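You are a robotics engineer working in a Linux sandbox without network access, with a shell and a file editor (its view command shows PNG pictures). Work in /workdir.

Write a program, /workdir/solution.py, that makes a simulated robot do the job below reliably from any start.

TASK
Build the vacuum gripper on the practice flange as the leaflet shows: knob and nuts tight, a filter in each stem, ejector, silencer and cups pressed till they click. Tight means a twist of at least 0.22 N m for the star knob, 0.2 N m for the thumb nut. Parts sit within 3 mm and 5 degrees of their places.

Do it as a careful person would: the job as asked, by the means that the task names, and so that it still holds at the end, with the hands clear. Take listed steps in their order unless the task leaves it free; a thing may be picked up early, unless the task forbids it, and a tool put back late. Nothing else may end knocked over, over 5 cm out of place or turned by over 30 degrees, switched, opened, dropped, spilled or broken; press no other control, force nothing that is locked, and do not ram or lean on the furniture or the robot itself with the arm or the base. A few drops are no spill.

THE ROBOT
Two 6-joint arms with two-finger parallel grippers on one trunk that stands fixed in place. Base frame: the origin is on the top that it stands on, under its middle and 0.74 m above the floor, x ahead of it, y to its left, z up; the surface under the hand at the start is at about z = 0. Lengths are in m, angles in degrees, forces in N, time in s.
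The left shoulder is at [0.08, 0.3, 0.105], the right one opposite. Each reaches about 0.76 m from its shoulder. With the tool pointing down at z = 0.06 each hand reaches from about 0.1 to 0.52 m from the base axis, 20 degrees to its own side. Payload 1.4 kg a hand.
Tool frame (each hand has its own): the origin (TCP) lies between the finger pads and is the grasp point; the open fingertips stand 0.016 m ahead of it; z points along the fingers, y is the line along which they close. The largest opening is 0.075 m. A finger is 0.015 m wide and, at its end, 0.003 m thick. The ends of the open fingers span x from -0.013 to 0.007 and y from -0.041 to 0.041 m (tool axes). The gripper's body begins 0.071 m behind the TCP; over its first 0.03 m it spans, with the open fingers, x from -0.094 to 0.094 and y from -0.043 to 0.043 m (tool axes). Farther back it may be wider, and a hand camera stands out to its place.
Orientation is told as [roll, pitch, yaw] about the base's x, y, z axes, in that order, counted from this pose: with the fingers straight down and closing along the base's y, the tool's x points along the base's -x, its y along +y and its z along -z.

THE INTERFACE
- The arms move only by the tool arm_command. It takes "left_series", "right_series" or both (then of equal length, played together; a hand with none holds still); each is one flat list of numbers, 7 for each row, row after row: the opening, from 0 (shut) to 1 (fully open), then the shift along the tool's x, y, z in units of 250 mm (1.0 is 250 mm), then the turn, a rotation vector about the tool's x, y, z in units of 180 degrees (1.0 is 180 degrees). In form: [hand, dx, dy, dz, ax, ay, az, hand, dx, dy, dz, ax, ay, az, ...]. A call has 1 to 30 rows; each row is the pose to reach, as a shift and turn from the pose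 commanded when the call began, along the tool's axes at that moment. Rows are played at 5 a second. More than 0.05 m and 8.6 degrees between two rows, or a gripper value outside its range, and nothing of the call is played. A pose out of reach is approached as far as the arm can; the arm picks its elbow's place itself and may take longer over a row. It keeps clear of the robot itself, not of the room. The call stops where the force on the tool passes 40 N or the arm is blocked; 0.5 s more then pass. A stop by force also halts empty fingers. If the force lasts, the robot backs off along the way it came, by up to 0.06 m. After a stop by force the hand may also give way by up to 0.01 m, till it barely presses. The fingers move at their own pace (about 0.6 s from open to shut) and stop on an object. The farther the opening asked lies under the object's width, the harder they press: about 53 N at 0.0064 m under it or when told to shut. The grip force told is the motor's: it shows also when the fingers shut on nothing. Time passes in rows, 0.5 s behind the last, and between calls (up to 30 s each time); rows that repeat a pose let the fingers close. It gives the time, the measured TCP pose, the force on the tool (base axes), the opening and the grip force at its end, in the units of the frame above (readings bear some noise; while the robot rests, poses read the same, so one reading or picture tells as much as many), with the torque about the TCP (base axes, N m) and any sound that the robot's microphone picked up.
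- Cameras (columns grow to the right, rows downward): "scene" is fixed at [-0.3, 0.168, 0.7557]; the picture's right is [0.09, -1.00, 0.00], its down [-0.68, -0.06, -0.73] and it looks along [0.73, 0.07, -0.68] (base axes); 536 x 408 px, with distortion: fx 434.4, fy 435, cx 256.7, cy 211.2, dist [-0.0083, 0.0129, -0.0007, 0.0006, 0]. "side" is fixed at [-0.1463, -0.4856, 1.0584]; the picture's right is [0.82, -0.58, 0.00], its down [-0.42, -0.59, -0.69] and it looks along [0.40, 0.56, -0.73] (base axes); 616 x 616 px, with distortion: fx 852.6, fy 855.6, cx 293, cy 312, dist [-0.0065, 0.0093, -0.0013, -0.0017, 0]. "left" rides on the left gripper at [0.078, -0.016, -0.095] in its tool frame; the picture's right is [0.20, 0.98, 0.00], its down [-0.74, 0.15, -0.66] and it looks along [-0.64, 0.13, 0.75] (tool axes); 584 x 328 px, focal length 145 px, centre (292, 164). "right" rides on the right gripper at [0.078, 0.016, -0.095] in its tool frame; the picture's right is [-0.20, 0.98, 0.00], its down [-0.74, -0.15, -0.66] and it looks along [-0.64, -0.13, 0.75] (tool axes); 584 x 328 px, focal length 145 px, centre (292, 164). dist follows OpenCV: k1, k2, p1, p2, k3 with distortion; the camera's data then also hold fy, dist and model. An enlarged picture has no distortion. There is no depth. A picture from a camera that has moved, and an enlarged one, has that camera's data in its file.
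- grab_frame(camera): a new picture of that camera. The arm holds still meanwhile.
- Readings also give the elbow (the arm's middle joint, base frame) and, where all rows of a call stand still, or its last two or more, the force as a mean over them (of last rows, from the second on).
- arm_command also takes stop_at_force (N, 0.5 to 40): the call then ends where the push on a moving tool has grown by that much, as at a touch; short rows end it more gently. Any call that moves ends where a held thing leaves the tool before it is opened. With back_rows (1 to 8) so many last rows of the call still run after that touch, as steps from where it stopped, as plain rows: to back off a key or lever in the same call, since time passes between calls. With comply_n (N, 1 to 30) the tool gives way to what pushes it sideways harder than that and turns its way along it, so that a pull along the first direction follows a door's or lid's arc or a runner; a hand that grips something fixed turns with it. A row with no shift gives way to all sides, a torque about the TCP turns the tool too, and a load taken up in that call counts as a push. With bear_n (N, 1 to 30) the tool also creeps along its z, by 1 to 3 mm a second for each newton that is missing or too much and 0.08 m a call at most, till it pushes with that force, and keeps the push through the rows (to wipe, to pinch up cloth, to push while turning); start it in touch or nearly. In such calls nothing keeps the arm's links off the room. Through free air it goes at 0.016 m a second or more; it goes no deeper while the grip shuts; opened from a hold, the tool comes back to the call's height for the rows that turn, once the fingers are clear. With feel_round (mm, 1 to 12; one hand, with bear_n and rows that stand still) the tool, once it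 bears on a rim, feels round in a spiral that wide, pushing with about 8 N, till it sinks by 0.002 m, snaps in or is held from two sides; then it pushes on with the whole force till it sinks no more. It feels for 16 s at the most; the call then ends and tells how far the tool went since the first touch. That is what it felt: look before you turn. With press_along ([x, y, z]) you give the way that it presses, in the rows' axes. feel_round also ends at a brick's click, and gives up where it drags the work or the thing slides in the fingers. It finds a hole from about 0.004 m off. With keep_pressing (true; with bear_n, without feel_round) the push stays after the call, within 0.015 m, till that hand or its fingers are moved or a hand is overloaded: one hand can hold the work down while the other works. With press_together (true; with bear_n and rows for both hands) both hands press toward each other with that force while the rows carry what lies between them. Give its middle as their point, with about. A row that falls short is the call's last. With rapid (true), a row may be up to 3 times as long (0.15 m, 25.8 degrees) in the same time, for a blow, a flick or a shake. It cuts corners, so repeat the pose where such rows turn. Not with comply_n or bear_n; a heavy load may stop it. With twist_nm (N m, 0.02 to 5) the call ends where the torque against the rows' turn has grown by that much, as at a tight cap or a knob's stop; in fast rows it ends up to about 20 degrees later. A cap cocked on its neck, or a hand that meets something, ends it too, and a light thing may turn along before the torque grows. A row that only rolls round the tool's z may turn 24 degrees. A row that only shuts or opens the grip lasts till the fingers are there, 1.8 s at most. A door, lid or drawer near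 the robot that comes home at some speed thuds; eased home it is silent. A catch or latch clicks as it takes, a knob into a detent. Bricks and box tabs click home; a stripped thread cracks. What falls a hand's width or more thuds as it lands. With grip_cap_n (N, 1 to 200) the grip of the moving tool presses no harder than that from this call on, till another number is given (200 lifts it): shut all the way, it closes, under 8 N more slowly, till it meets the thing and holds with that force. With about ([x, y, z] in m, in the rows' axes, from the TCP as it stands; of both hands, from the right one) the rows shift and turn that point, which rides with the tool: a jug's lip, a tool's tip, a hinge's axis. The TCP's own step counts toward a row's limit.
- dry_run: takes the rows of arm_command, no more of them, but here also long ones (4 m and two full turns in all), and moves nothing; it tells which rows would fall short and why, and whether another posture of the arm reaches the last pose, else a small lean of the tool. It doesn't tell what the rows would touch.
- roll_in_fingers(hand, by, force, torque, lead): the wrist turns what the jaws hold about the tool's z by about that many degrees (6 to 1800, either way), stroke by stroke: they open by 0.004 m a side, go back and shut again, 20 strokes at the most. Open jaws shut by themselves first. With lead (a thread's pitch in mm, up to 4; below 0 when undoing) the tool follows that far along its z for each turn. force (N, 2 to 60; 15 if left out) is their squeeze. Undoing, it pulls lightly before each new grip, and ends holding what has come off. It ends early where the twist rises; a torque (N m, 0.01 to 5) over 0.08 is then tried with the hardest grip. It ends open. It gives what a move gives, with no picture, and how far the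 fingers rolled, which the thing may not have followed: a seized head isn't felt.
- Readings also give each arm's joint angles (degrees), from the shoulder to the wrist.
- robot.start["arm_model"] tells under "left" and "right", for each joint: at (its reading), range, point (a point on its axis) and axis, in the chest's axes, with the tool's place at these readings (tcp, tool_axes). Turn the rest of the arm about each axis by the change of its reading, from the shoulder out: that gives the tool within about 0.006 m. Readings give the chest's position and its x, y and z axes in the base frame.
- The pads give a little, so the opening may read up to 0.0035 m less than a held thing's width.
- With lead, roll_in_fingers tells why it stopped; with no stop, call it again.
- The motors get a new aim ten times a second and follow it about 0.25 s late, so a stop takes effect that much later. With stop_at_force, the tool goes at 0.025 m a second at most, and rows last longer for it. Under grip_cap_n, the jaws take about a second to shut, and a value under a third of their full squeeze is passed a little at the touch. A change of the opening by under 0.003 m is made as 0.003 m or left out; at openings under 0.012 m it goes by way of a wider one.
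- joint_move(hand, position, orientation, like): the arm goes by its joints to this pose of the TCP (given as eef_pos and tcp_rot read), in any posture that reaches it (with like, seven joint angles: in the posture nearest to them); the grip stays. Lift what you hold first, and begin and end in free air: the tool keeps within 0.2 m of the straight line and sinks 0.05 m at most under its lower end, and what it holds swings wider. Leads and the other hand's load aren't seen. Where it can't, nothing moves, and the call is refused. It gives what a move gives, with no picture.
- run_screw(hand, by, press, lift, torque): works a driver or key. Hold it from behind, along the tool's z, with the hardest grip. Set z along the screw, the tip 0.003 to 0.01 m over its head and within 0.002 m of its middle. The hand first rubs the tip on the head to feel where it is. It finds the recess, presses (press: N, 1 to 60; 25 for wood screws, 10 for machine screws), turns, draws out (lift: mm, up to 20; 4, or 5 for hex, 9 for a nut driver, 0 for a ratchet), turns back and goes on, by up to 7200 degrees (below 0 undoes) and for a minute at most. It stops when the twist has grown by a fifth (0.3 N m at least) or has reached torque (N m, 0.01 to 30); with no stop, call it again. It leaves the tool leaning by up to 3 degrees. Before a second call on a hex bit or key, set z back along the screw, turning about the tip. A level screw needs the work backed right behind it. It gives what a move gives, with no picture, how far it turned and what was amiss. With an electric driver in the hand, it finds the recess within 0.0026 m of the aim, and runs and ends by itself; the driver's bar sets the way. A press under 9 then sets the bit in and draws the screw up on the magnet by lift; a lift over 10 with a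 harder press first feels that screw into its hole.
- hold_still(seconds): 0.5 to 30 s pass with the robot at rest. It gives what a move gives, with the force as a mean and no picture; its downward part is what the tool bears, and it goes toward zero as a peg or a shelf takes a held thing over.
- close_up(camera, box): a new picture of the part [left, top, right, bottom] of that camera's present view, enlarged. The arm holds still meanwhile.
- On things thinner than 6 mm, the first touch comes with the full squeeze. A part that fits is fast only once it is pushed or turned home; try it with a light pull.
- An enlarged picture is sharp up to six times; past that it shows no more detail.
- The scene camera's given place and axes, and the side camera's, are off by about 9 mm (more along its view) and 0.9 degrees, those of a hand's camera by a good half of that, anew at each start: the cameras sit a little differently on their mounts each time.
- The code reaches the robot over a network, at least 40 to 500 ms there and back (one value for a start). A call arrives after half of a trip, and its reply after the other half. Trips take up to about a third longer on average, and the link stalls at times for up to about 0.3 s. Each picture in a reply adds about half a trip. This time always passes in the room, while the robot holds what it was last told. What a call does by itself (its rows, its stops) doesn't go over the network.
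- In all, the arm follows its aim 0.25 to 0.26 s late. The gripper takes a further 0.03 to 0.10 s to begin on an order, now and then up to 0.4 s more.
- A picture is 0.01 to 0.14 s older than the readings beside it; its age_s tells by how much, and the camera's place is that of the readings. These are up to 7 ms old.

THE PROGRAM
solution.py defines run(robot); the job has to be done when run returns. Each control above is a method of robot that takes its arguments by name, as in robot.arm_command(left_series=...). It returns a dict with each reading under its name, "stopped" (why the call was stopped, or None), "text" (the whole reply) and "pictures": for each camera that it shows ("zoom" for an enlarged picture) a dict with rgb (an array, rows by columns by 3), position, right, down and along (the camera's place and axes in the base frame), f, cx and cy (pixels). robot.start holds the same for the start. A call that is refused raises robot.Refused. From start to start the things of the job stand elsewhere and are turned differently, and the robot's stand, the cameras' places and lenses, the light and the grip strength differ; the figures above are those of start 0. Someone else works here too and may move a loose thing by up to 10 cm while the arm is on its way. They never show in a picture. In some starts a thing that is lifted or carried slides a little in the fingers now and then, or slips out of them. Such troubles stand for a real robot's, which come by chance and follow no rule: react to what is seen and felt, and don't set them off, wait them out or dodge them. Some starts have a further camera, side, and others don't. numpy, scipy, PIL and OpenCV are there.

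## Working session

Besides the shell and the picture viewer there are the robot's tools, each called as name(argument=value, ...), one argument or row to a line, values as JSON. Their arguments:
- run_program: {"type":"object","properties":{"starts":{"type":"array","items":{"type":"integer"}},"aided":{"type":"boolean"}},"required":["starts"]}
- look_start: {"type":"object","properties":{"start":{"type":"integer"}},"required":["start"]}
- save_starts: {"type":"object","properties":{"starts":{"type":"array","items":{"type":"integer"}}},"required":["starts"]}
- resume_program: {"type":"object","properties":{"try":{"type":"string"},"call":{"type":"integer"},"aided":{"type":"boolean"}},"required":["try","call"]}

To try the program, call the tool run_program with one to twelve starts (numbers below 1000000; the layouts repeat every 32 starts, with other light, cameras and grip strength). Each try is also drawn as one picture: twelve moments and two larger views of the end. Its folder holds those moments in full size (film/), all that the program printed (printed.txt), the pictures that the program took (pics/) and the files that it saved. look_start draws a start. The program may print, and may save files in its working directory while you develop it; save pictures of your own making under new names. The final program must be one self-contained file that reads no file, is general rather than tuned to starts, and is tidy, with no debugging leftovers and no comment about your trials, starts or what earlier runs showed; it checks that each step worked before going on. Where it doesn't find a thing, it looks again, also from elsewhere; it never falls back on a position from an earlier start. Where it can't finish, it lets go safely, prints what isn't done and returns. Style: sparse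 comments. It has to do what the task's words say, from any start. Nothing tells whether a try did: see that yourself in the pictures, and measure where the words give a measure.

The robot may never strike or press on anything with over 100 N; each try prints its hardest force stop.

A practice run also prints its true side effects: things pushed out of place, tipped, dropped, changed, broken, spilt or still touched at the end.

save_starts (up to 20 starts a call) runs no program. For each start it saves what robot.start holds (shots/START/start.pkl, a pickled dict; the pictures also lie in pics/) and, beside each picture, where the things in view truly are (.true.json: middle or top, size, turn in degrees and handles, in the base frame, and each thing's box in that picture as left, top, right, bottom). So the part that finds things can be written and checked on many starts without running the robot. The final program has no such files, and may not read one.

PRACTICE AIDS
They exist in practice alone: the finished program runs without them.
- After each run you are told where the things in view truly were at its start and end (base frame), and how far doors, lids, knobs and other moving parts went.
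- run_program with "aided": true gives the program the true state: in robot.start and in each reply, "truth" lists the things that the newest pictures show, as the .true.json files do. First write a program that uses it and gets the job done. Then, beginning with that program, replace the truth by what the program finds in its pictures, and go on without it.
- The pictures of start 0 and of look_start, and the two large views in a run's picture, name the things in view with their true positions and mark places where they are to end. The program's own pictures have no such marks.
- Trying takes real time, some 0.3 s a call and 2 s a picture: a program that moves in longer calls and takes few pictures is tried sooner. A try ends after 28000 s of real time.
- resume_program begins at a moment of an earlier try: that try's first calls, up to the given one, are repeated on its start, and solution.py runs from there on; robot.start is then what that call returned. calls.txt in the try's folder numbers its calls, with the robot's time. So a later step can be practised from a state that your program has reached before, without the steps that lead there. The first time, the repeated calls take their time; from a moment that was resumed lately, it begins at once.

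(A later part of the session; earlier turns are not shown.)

View /workdir/v/a.png

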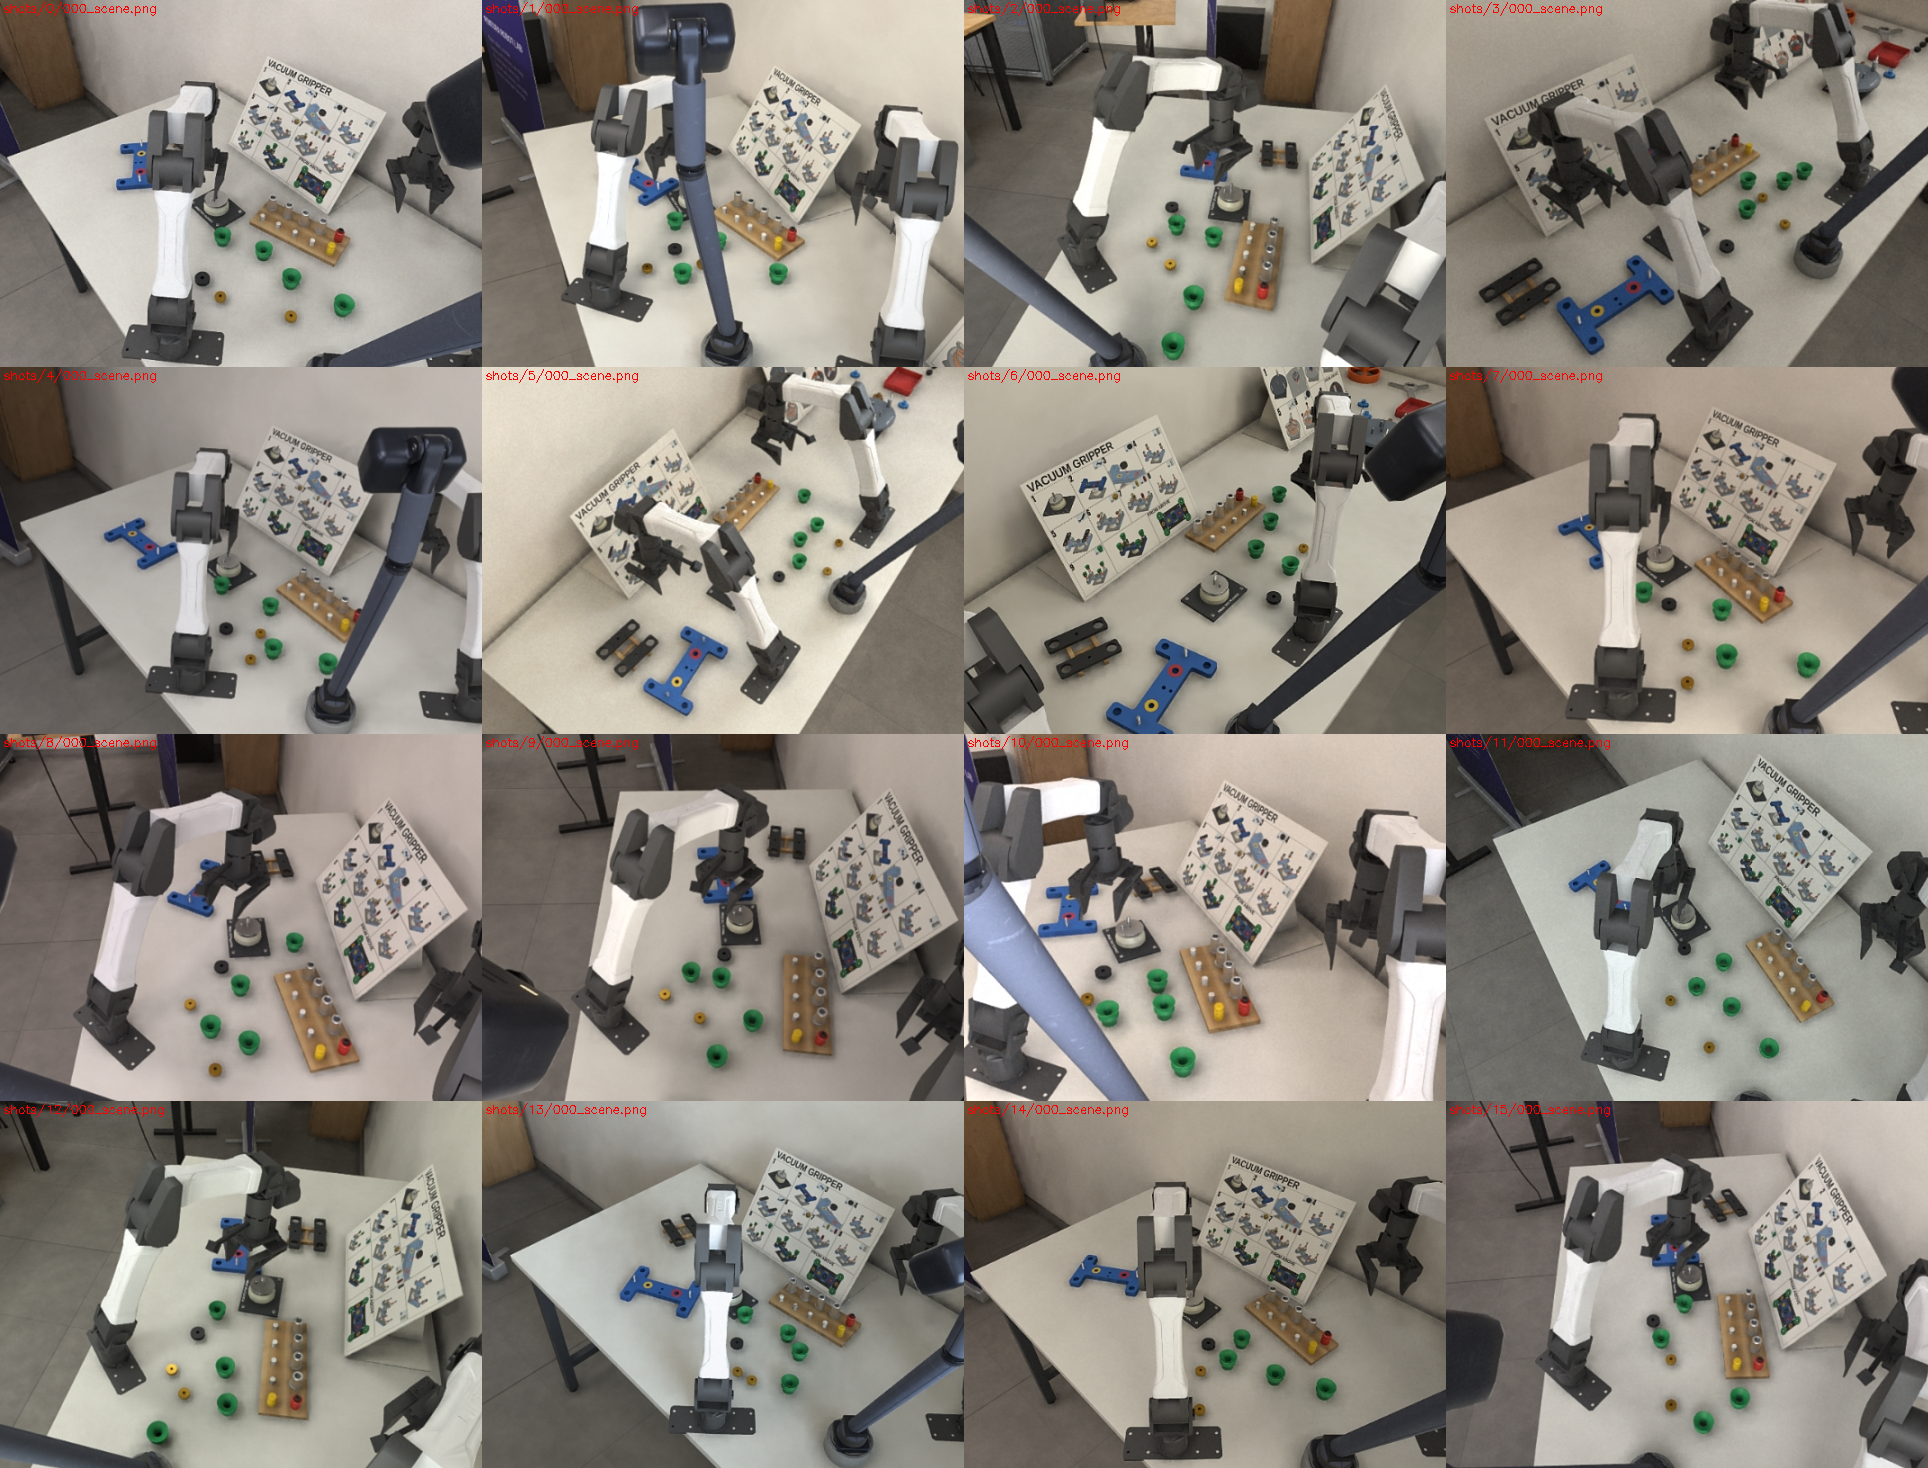

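View /workdir/v/b.png

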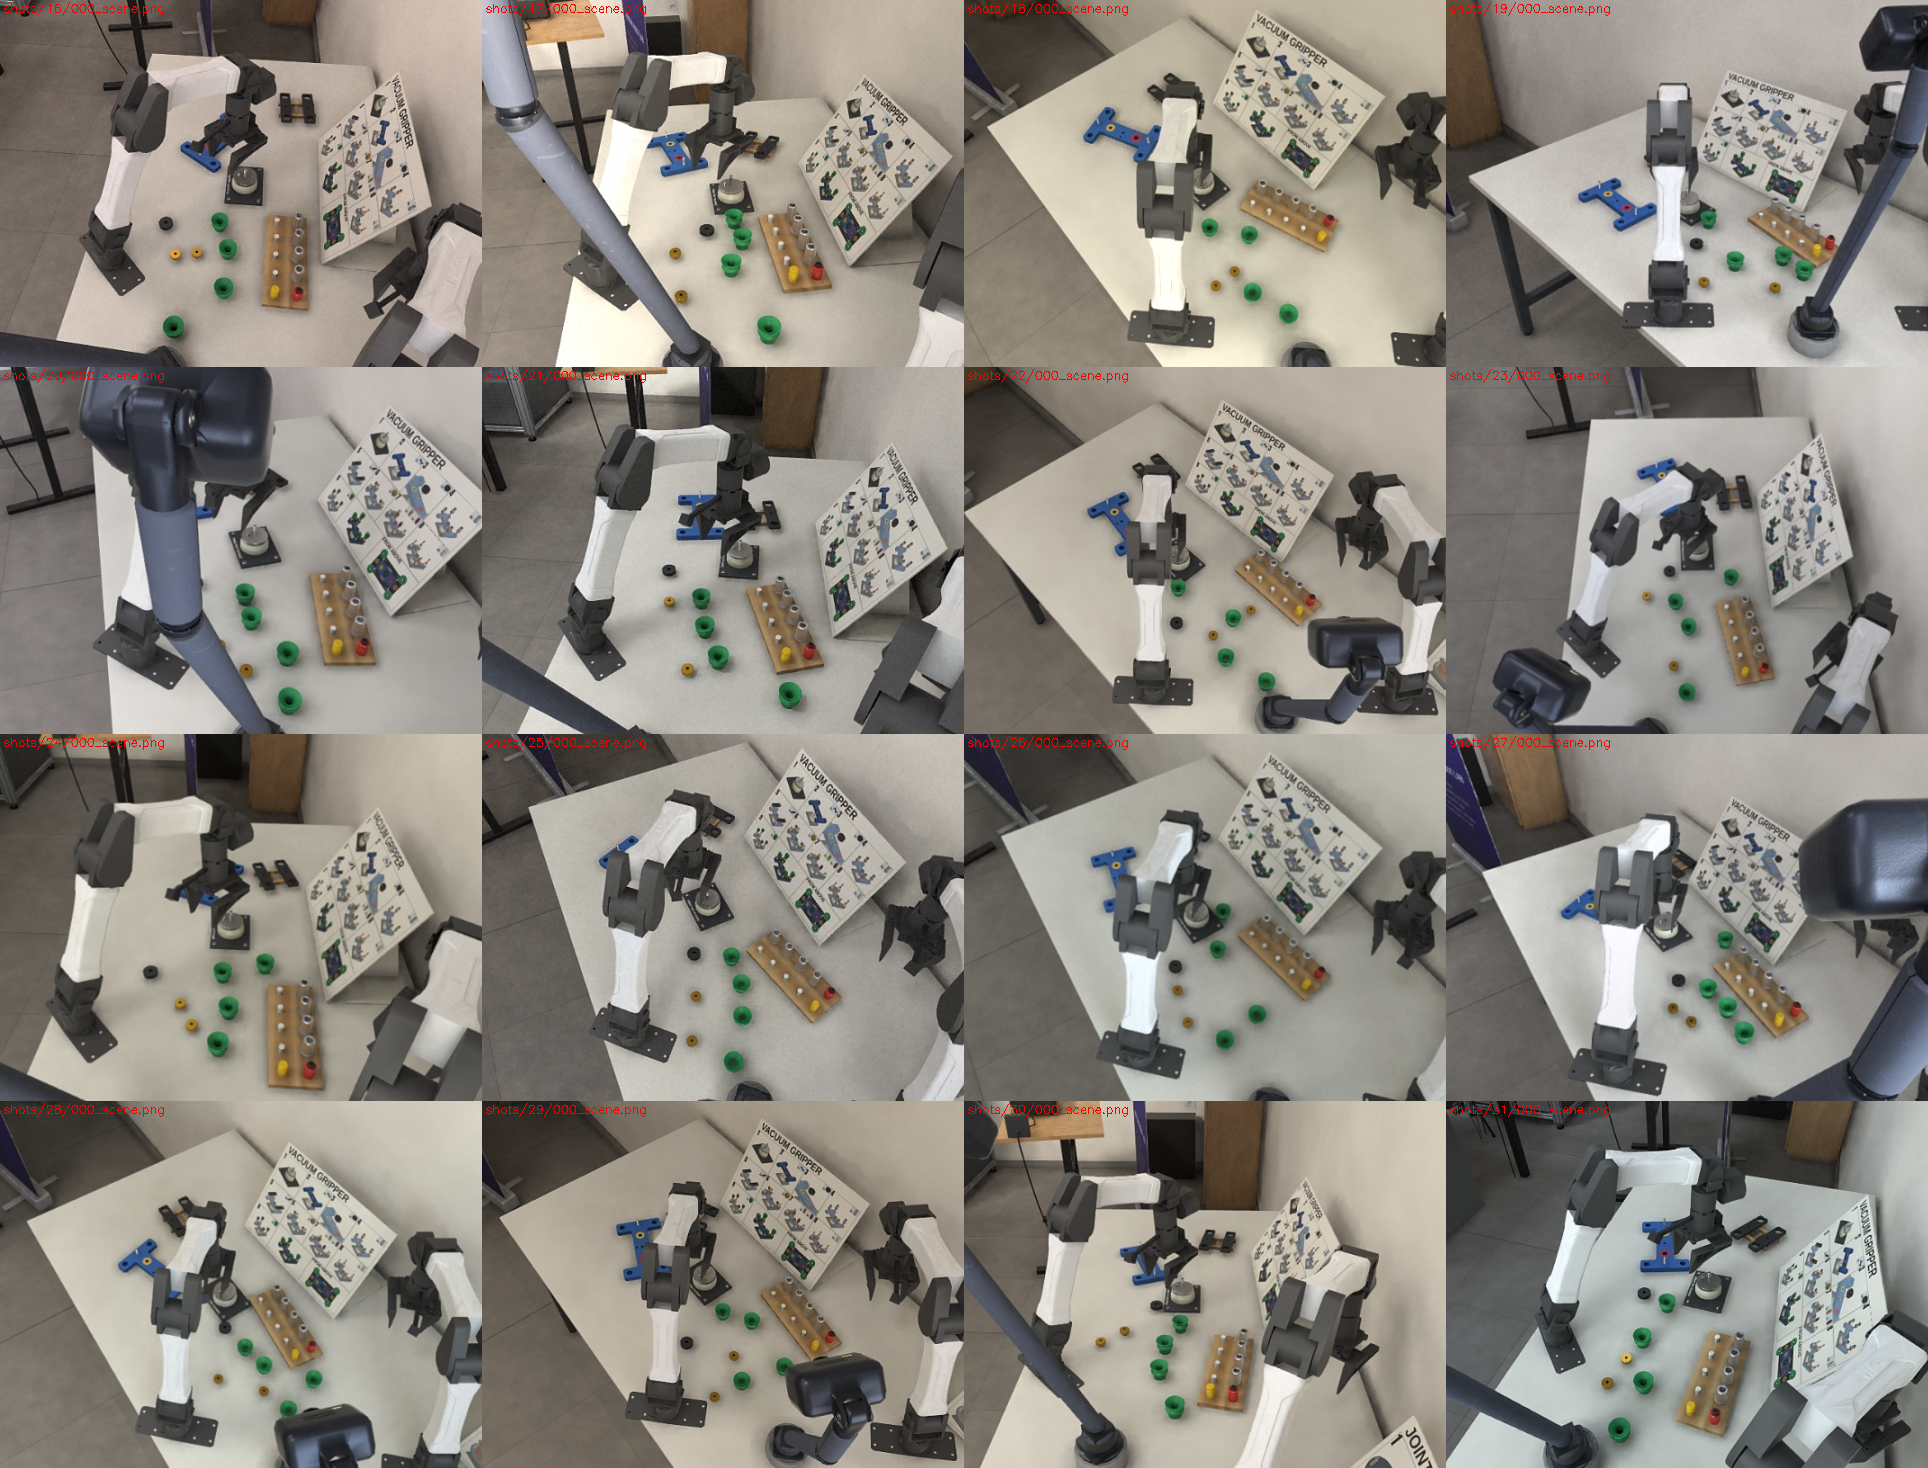

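```bash
cd /workdir; cat > lay.py <<'E'
import json, glob, pickle, numpy as np
import cv2
M=np.full((4*420,8*300,3),255,np.uint8)
names=set()
for s in range(32):
    th={}
    for f in glob.glob(f'shots/{s}/pics/*.true.json'):
        for t in json.load(open(f))['things']:
            th[(t['name'],tuple(t['centre']))]=t
            names.add((t['name'],tuple(t['size']),tuple(t.get('foot_top_z',()))))
    st=pickle.load(open(f'shots/{s}/start.pkl','rb'))
    fr=[t for t in th.values() if t['name']=='gripper frame']
    kp=[t for t in th.values() if t['name']=='keeper plate']
    sm=[t for t in th.values() if t['name']=='cup stem']
    kn=[t for t in th.values() if t['name']=='star knob']
    print(s,list(st['pictures']),'L',st['left_eef_pos'],'R',st['right_eef_pos'],'fr',[(t['centre'][:2],t['yaw']) for t in fr],'kp',[(t['centre'][:2],t['yaw']) for t in kp],'stem',sm[0]['centre'][:2],sm[0]['yaw'],'kn',[t['centre'][:2] for t in kn])
    r,c=divmod(s,8)
    def px(p): return (int(c*300+150-p[1]*220),int(r*420+330-p[0]*220))
    for t in th.values():
        col={'gripper frame':(255,0,0),'keeper plate':(0,0,0),'cup stem':(128,128,128),'filter':(200,200,0),'star knob':(0,0,0),'suction cup':(0,160,0)}.get(t['name'],(0,0,255))
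        a=np.radians(t['yaw']);R=np.array([[np.cos(a),-np.sin(a)],[np.sin(a),np.cos(a)]])
        pts=[px(np.array(t['centre'][:2])+R@np.array([i*t['size'][0]/2,j*t['size'][1]/2])) for i,j in((1,1),(1,-1),(-1,-1),(-1,1))]
        cv2.polylines(M,[np.array(pts)],True,col,1)
    for y in(0.3,-0.3):
        cv2.circle(M,px((0.06,y)),5,(0,0,255),-1)
    cv2.circle(M,px((0.0,0)),5,(0,0,0),-1)
    cv2.putText(M,str(s),(c*300+5,r*420+20),0,0.7,(0,0,0),2)
    cv2.rectangle(M,(c*300,r*420),(c*300+300,r*420+420),(200,200,200))
cv2.imwrite('v/a.png',M)
for n in sorted(names): print(n)
E
python3 lay.py
```

```text
0 ['scene', 'right', 'left', 'side'] L [0.3977, 0.2965, 0.1008] R [0.3874, -0.221, 0.1188] fr [([0.612, 0.511], -167.0)] kp [([0.754, 0.437], -47.0), ([0.803, 0.384], -47.0)] stem [0.458, 0.109] -120.0 kn [[0.214, 0.264]]
1 ['scene', 'right', 'left', 'side'] L [0.3937, 0.2966, 0.1121] R [0.3872, -0.2207, 0.1185] fr [([0.493, 0.444], -111.0)] kp [([0.67, 0.361], -24.0), ([0.736, 0.332], -24.0)] stem [0.477, 0.132] -118.0 kn [[0.253, 0.221]]
2 ['scene', 'right', 'left', 'side'] L [0.396, 0.2968, 0.11] R [0.3874, -0.2209, 0.1186] fr [([0.532, 0.465], -137.0)] kp [([0.686, 0.374], -43.0), ([0.738, 0.324], -43.0)] stem [0.464, 0.112] -140.0 kn [[0.313, 0.329]]
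3 ['scene', 'right', 'left', 'side'] L [0.3965, 0.2964, 0.11] R [0.3974, -0.2968, 0.1181] fr [([0.253, 0.376], -99.0)] kp [([0.381, 0.499], -5.0), ([0.453, 0.492], -5.0)] stem [0.399, -0.014] -95.0 kn [[0.172, 0.107]]
4 ['scene', 'right', 'left', 'side'] L [0.3963, 0.2967, 0.1139] R [0.3879, -0.2199, 0.1177] fr [([0.545, 0.533], -131.0)] kp [([0.636, 0.369], -43.0), ([0.688, 0.32], -43.0)] stem [0.421, 0.054] -135.0 kn [[0.221, 0.241]]
5 ['scene', 'right', 'left', 'side'] L [0.3967, 0.2967, 0.1101] R [0.3971, -0.2972, 0.1189] fr [([0.236, 0.434], -84.0)] kp [([0.363, 0.485], -6.0), ([0.435, 0.478], -6.0)] stem [0.459, -0.042] -91.0 kn [[0.193, 0.05]]
6 ['scene', 'right', 'left', 'side'] L [0.3969, 0.2989, 0.1034] R [0.1883, -0.6284, 0.1166] fr [([0.2, 0.018], -79.0)] kp [([0.365, 0.067], -18.0), ([0.433, 0.045], -18.0)] stem [0.455, -0.388] -89.0 kn [[0.17, -0.324]]
7 ['scene', 'right', 'left', 'side'] L [0.3978, 0.2966, 0.1239] R [0.3897, -0.2205, 0.1275] fr [([0.544, 0.436], -140.0)] kp [([0.746, 0.369], -26.0), ([0.81, 0.338], -26.0)] stem [0.485, 0.101] -140.0 kn [[0.307, 0.229]]
8 ['scene', 'right', 'left', 'side'] L [0.3984, 0.2968, 0.1138] R [0.3851, -0.221, 0.121] fr [([0.526, 0.474], -167.0)] kp [([0.698, 0.418], -41.0), ([0.752, 0.37], -41.0)] stem [0.44, 0.07] -126.0 kn [[0.331, 0.239]]
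9 ['scene', 'right', 'left', 'side'] L [0.3977, 0.2969, 0.1097] R [0.3878, -0.2207, 0.1188] fr [([0.558, 0.412], -131.0)] kp [([0.76, 0.388], -55.0), ([0.802, 0.329], -55.0)] stem [0.476, 0.043] -143.0 kn [[0.35, 0.221]]
10 ['scene', 'right', 'left', 'side'] L [0.3964, 0.2968, 0.112] R [0.3893, -0.2204, 0.1174] fr [([0.512, 0.46], -151.0)] kp [([0.668, 0.343], -45.0), ([0.719, 0.292], -45.0)] stem [0.471, 0.062] -146.0 kn [[0.323, 0.26]]
11 ['scene', 'right', 'left', 'side'] L [0.3975, 0.2966, 0.1098] R [0.3873, -0.2211, 0.1185] fr [([0.488, 0.497], -122.0)] kp [([0.612, 0.382], -59.0), ([0.649, 0.32], -59.0)] stem [0.445, 0.007] -138.0 kn [[0.359, 0.234]]
12 ['scene', 'right', 'left', 'side'] L [0.3978, 0.297, 0.1099] R [0.3874, -0.2204, 0.1181] fr [([0.507, 0.44], -131.0)] kp [([0.667, 0.389], -42.0), ([0.721, 0.341], -42.0)] stem [0.449, 0.118] -130.0 kn [[0.248, 0.241]]
13 ['scene', 'right', 'left', 'side'] L [0.3982, 0.2966, 0.1102] R [0.3879, -0.2204, 0.118] fr [([0.468, 0.456], -109.0)] kp [([0.727, 0.447], -63.0), ([0.759, 0.382], -63.0)] stem [0.481, 0.084] -130.0 kn [[0.28, 0.242]]
14 ['scene', 'right', 'left', 'side'] L [0.3968, 0.2967, 0.1098] R [0.3878, -0.2211, 0.1182] fr [([0.585, 0.506], -104.0)] kp [([0.774, 0.337], -41.0), ([0.829, 0.29], -41.0)] stem [0.468, 0.041] -144.0 kn [[0.31, 0.22]]
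15 ['scene', 'right', 'left', 'side'] L [0.398, 0.2965, 0.102] R [0.389, -0.2203, 0.1212] fr [([0.554, 0.4], -137.0)] kp [([0.738, 0.387], -30.0), ([0.8, 0.351], -30.0)] stem [0.489, 0.1] -140.0 kn [[0.288, 0.249]]
16 ['scene', 'right', 'left', 'side'] L [0.3976, 0.2968, 0.1095] R [0.3876, -0.2206, 0.1182] fr [([0.508, 0.43], -171.0)] kp [([0.758, 0.405], -43.0), ([0.81, 0.356], -43.0)] stem [0.46, 0.075] -137.0 kn [[0.214, 0.29]]
17 ['scene', 'right', 'left', 'side'] L [0.3971, 0.2968, 0.1057] R [0.3025, -0.2976, 0.1252] fr [([0.524, 0.526], -119.0)] kp [([0.695, 0.389], -78.0), ([0.71, 0.319], -78.0)] stem [0.459, 0.086] -134.0 kn [[0.304, 0.22]]
18 ['scene', 'right', 'left', 'side'] L [0.3969, 0.2964, 0.1099] R [0.3881, -0.2209, 0.118] fr [([0.606, 0.508], -111.0)] kp [([0.751, 0.401], -40.0), ([0.806, 0.355], -40.0)] stem [0.439, 0.097] -116.0 kn [[0.336, 0.323]]
19 ['scene', 'right', 'left', 'side'] L [0.397, 0.2963, 0.1094] R [0.3875, -0.2207, 0.1182] fr [([0.466, 0.459], -137.0)] kp [([0.661, 0.355], -59.0), ([0.698, 0.293], -59.0)] stem [0.427, 0.021] -142.0 kn [[0.288, 0.236]]
20 ['scene', 'right', 'left', 'side'] L [0.3936, 0.2971, 0.1168] R [0.3062, -0.2969, 0.1239] fr [([0.522, 0.531], -134.0)] kp [([0.664, 0.394], -21.0), ([0.731, 0.368], -21.0)] stem [0.449, 0.026] -149.0 kn [[0.27, 0.311]]
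21 ['scene', 'right', 'left', 'side'] L [0.397, 0.2966, 0.1099] R [0.3877, -0.2209, 0.1185] fr [([0.526, 0.516], -127.0)] kp [([0.627, 0.423], -35.0), ([0.686, 0.382], -35.0)] stem [0.48, 0.147] -117.0 kn [[0.317, 0.374]]
22 ['scene', 'right', 'left', 'side'] L [0.398, 0.2964, 0.0994] R [0.3869, -0.2208, 0.1195] fr [([0.584, 0.441], -143.0)] kp [([0.774, 0.38], -51.0), ([0.82, 0.324], -51.0)] stem [0.459, 0.022] -136.0 kn [[0.245, 0.252]]
23 ['scene', 'right', 'left', 'side'] L [0.3983, 0.2964, 0.1136] R [0.3861, -0.2214, 0.1218] fr [([0.607, 0.541], -110.0)] kp [([0.702, 0.388], -40.0), ([0.758, 0.342], -40.0)] stem [0.439, 0.074] -125.0 kn [[0.376, 0.303]]
24 ['scene', 'right', 'left', 'side'] L [0.3961, 0.2969, 0.1102] R [0.3875, -0.2209, 0.1186] fr [([0.592, 0.501], -159.0)] kp [([0.717, 0.4], -29.0), ([0.78, 0.366], -29.0)] stem [0.456, 0.03] -136.0 kn [[0.247, 0.31]]
25 ['scene', 'right', 'left', 'side'] L [0.3971, 0.2967, 0.1105] R [0.3882, -0.2213, 0.1176] fr [([0.505, 0.493], -112.0)] kp [([0.718, 0.381], -17.0), ([0.787, 0.36], -17.0)] stem [0.406, 0.058] -122.0 kn [[0.298, 0.24]]
26 ['scene', 'right', 'left', 'side'] L [0.3964, 0.2964, 0.1096] R [0.3875, -0.2209, 0.1184] fr [([0.533, 0.511], -147.0)] kp [([0.698, 0.377], -20.0), ([0.765, 0.352], -20.0)] stem [0.465, 0.072] -127.0 kn [[0.29, 0.278]]
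27 ['scene', 'right', 'left', 'side'] L [0.3983, 0.2963, 0.1088] R [0.3884, -0.2213, 0.1179] fr [([0.516, 0.498], -110.0)] kp [([0.78, 0.349], -41.0), ([0.834, 0.302], -41.0)] stem [0.41, 0.073] -137.0 kn [[0.312, 0.222]]
28 ['scene', 'right', 'left', 'side'] L [0.3941, 0.2965, 0.1114] R [0.3878, -0.2208, 0.118] fr [([0.501, 0.474], -120.0)] kp [([0.691, 0.479], -46.0), ([0.741, 0.427], -46.0)] stem [0.482, 0.116] -143.0 kn [[0.35, 0.238]]
29 ['scene', 'right', 'left', 'side'] L [0.3975, 0.2969, 0.1093] R [0.3887, -0.2206, 0.1178] fr [([0.543, 0.462], -160.0)] kp [([0.663, 0.348], -23.0), ([0.729, 0.32], -23.0)] stem [0.454, 0.022] -142.0 kn [[0.244, 0.278]]
30 ['scene', 'right', 'left', 'side'] L [0.3992, 0.2967, 0.1151] R [0.3886, -0.2205, 0.117] fr [([0.535, 0.511], -115.0)] kp [([0.768, 0.479], -56.0), ([0.809, 0.42], -56.0)] stem [0.453, 0.037] -145.0 kn [[0.403, 0.313]]
31 ['scene', 'right', 'left', 'side'] L [0.3973, 0.2967, 0.1115] R [0.3883, -0.2207, 0.1198] fr [([0.432, 0.474], -116.0)] kp [([0.69, 0.418], -78.0), ([0.705, 0.348], -78.0)] stem [0.417, 0.069] -138.0 kn [[0.297, 0.325]]
('cup stem', (0.028, 0.028, 0.05), (0.004, 0.054))
('filter', (0.012, 0.012, 0.024), (0.004, 0.028))
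('gripper frame', (0.208, 0.136, 0.04), (0.0, 0.04))
('keeper plate', (0.034, 0.136, 0.008), (0.012, 0.02))
('star knob', (0.036, 0.036, 0.016), (0.0, 0.016))
('suction cup', (0.041, 0.041, 0.035), (0.0, 0.035))
```

View /workdir/v/a.png

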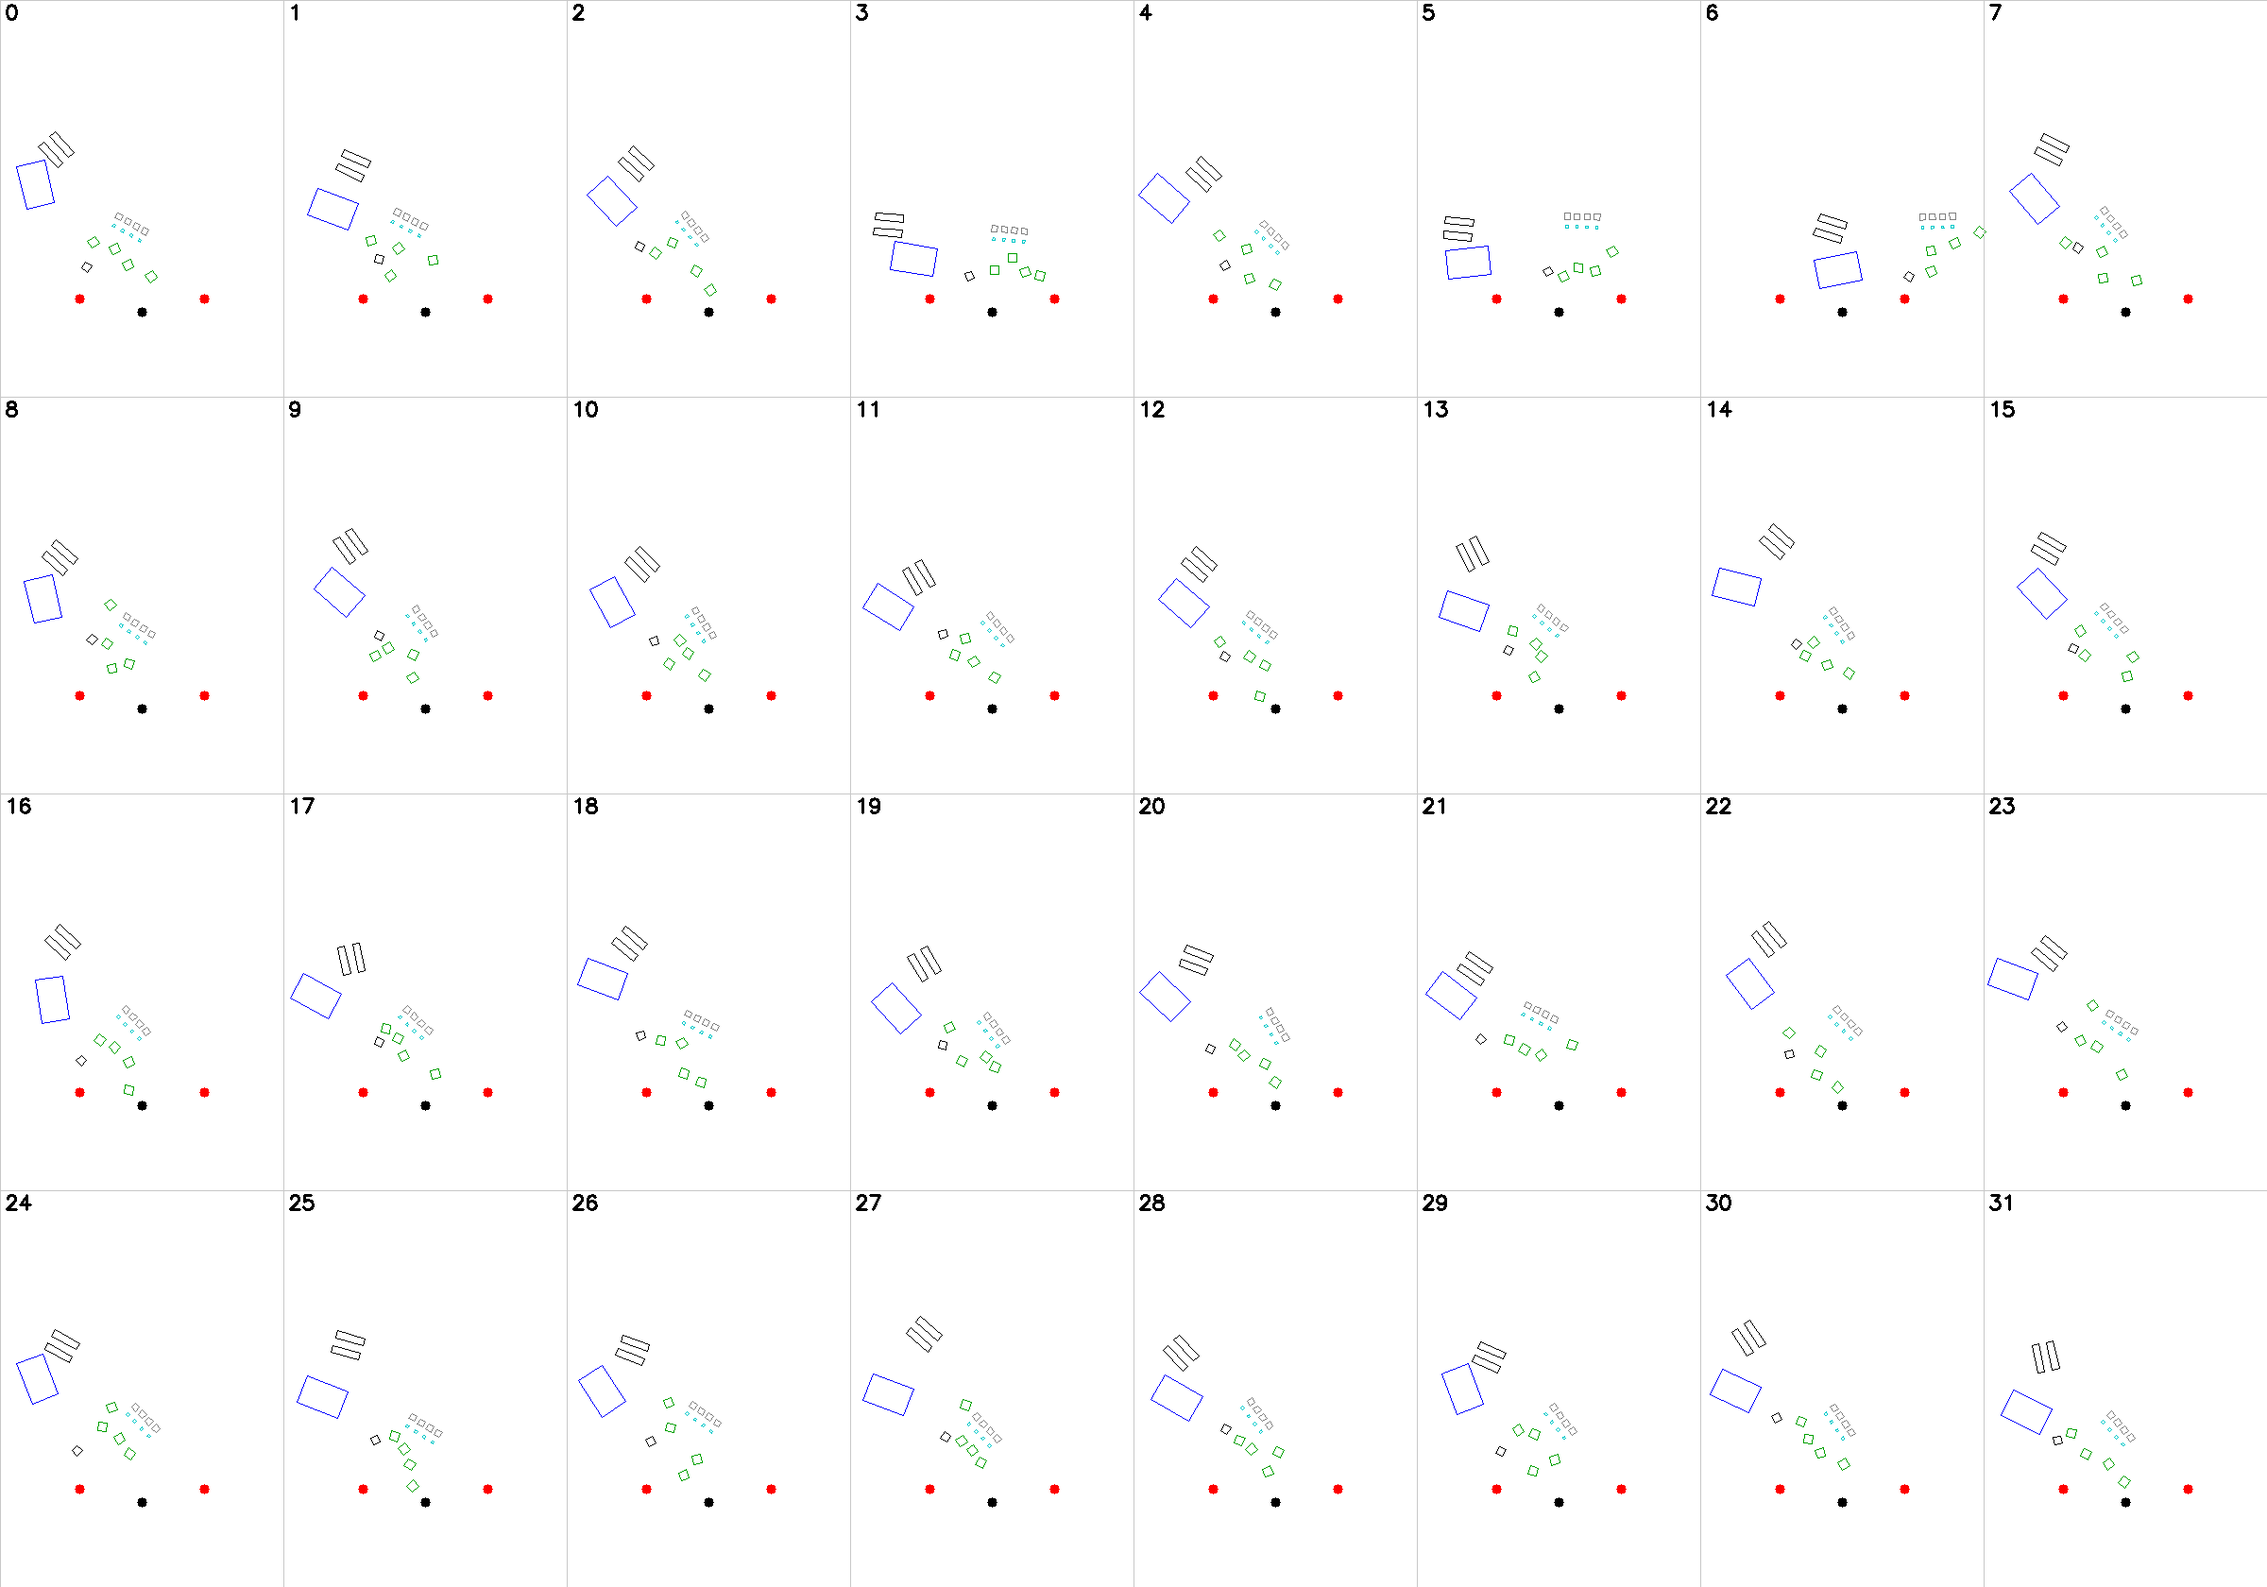

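```bash
cd /workdir; cat > solution.py <<'E'
import numpy as np, pickle, time, os, sys
def show(tag,r):
    print(tag, r['clock'], r['left_eef_pos'], r['left_tcp_rot'], r['left_wrist_force'], r['left_joint angles'], r['stopped'], list(r.get('pictures',{})))
def run(robot):
    print([m for m in dir(robot) if not m.startswith('_')], os.getcwd(), sys.version)
    t=time.time()
    r=robot.arm_command(left_series=[1,0,0,-0.08,0,0,0]*2)
    print(time.time()-t); print(r['text']); print({k:type(v) for k,v in r.items()})
    show('up',r)
    for k in range(3):
        t=time.time()
        r=robot.arm_command(left_series=[1,0,0,0,0,0,0]); show('still',r); print(time.time()-t)
    for d in [(0.001,0,0)]*5+[(-0.001,0,0)]*8+[(0,0.001,0)]*5+[(0,-0.001,0)]*8+[(0,0,0.001)]*5+[(0,0,-0.001)]*10:
        r=robot.arm_command(left_series=[1,d[0]*4,d[1]*4,d[2]*4,0,0,0]); show(str(d),r)
    t=time.time()
    r=robot.dry_run(left_series=[1,-0.4,0,0,0,0,0, 1,-0.8,0,0,0,0,0]); print(r['text'], time.time()-t); print(r.keys())
    t=time.time()
    r=robot.joint_move(hand='left',position=[0.35,0.3,0.15],orientation=[0,-20,0]); print(r['text'], time.time()-t)
    t=time.time()
    r=robot.grab_frame(camera='left'); print(r['text'], time.time()-t)
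    r=robot.grab_frame(camera='side')
    r=robot.hold_still(seconds=1); print(r['text'])
E
```

```text
(no output)
```

run_program(
  starts=[0],
)

```text
start 0: the program ran to its end; ended at 41 s after 50 calls; force stops 0; side effects: none; picture: runs/004_start0/film.png
truly, at the start (base frame, m): gripper frame middle [0.612, 0.511, 0.02], turned -167.0 degrees; cup stem middle [0.458, 0.109, 0.029], turned -120.0 degrees; filter middle [0.414, 0.134, 0.016], turned -120.0 degrees; cup stem middle [0.434, 0.067, 0.029], turned -120.0 degrees; filter middle [0.39, 0.092, 0.016], turned -120.0 degrees; cup stem middle [0.41, 0.026, 0.029], turned -120.0 degrees; filter middle [0.367, 0.05, 0.016], turned -120.0 degrees; cup stem middle [0.386, -0.016, 0.029], turned -120.0 degrees; filter middle [0.343, 0.009, 0.016], turned -120.0 degrees; keeper plate middle [0.754, 0.437, 0.016], turned -47.0 degrees; keeper plate middle [0.803, 0.384, 0.016], turned -47.0 degrees; star knob middle [0.214, 0.264, 0.008], turned -124.0 degrees; suction cup middle [0.334, 0.231, 0.018], turned -146.0 degrees; suction cup middle [0.301, 0.128, 0.018], turned -155.0 degrees; suction cup middle [0.226, 0.064, 0.018], turned -155.0 degrees; suction cup middle [0.169, -0.046, 0.018], turned -143.0 degrees
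truly, at the end (base frame, m): gripper frame middle [0.612, 0.511, 0.02], turned -167.0 degrees; cup stem middle [0.458, 0.109, 0.029], turned -120.0 degrees; filter middle [0.414, 0.134, 0.016], turned -120.0 degrees; cup stem middle [0.434, 0.067, 0.029], turned -120.0 degrees; filter middle [0.39, 0.092, 0.016], turned -120.0 degrees; cup stem middle [0.41, 0.026, 0.029], turned -120.0 degrees; filter middle [0.367, 0.05, 0.016], turned -120.0 degrees; cup stem middle [0.386, -0.016, 0.029], turned -120.0 degrees; filter middle [0.343, 0.009, 0.016], turned -120.0 degrees; keeper plate middle [0.754, 0.437, 0.016], turned -47.0 degrees; keeper plate middle [0.803, 0.384, 0.016], turned -47.0 degrees; star knob middle [0.214, 0.264, 0.008], turned -124.0 degrees; suction cup middle [0.334, 0.231, 0.018], turned -146.0 degrees; suction cup middle [0.301, 0.128, 0.018], turned -155.0 degrees; suction cup middle [0.226, 0.064, 0.018], turned -155.0 degrees; suction cup middle [0.169, -0.046, 0.018], turned -143.0 degrees
1, 0.2937, 0.1196] [-0.3, 1.3, 0.0] [-1.3, 0.0, -0.9] [0.8, 26.6, 0.0, 73.1, 81.6, 89.7, 0.8] None []
(0, 0, -0.001) 35.1 [0.4001, 0.2933, 0.1213] [-0.3, 1.3, -0.1] [-0.1, 0.3, -0.4] [0.9, 26.6, 0.0, 72.8, 81.9, 89.7, 0.8] None []
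(0, 0, -0.001) 36.0 [0.3998, 0.2937, 0.1221] [-0.3, 1.3, 0.0] [-1.8, 0.3, 0.1] [0.8, 26.5, 0.0, 72.7, 82.1, 89.7, 0.8] None []
(0, 0, -0.001) 36.8 [0.3999, 0.2935, 0.1236] [-0.3, 1.3, 0.0] [-1.2, 0.3, -1.2] [0.8, 26.5, 0.0, 72.3, 82.4, 89.7, 0.8] None []
(0, 0, -0.001) 37.6 [0.3999, 0.2932, 0.1249] [-0.3, 1.3, -0.1] [-1.1, 0.9, -1.1] [0.9, 26.6, 0.0, 72.0, 82.7, 89.7, 0.8] None []
left hand would fall short: row 1, 2 (row 1: joint 4 at its end (1 is at the shoulder); short by 0.066 m and 0.0 degrees; no clear posture reaches the last pose from here; it does with the tool turned by [0.0, -30.0, 0.0] degrees about the base axes) 0.11203312873840332
dict_keys(['stopped', 'text', 'left hand would fall short', 'pictures'])
clock: 38.9
left_eef_pos: [0.3502, 0.2982, 0.1501]
left_tcp_rot: [-0.2, -19.8, 0.1]
left_wrist_force: [0.3, 0.1, 1.0]
left_wrist_torque: [0.01, 0.02, -0.04]
left_gripper_width: 0.0749
left_gripper_force: 0.1
left_joint angles: [0.3, -4.6, 0.0, 103.1, 61.7, 90.0, 0.4]
left_elbow: [0.059, 0.3001, 0.3679]
right_eef_pos: [0.3875, -0.221, 0.1188]
right_tcp_rot: [-0.2, 2.1, -0.1]
right_wrist_force: [0.5, 0.3, 0.0]
right_wrist_torque: [0.0, 0.01, 0.0]
right_gripper_width: 0.0749
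right_gripper_force: 0.0
right_joint angles: [11.9, 26.2, 0.0, 74.0, 81.8, 89.8, 12.0]
right_elbow: [0.194, -0.2719, 0.3419]
chest position: [-0.0002, -0.0001, 0.105]
chest axes: [[1.0, 0.0, 0.0], [0.0, 1.0, 0.0], [0.0, 0.0, 1.0]] 0.4469490051269531
taken 0.7021675109863281
clock: 41.0
left_eef_pos: [0.3502, 0.2985, 0.1501]
left_tcp_rot: [-0.2, -19.8, 0.1]
left_wrist_force: [0.4, 0.3, 0.2]
left_mean force: [0.13, 0.08, 0.03]
left_wrist_torque: [0.02, 0.03, -0.02]
left_gripper_width: 0.0749
left_gripper_force: 0.1
left_joint angles: [0.2, -4.6, 0.0, 103.1, 61.7, 89.9, 0.3]
left_elbow: [0.059, 0.3001, 0.3679]
right_eef_pos: [0.3875, -0.221, 0.1188]
right_tcp_rot: [-0.2, 2.1, -0.1]
right_wrist_force: [-0.9, -0.1, -0.1]
right_mean force: [0.04, 0.19, -0.06]
right_wrist_torque: [-0.02, 0.02, -0.02]
right_gripper_width: 0.0749
right_gripper_force: 0.0
right_joint angles: [11.9, 26.2, 0.0, 74.0, 81.8, 89.8, 12.0]
right_elbow: [0.194, -0.2719, 0.3419]
chest position: [-0.0002, -0.0001, 0.105]
chest axes: [[1.0, 0.0, 0.0], [0.0, 1.0, 0.0], [0.0, 0.0, 1.0]]
```

```bash
cd /workdir; cat runs/002_start0/printed.txt; ls runs/002_start0/pics | head -20
```

```text
cat: runs/002_start0/printed.txt: No such file or directory
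ls: cannot access 'runs/002_start0/pics': No such file or directory
```

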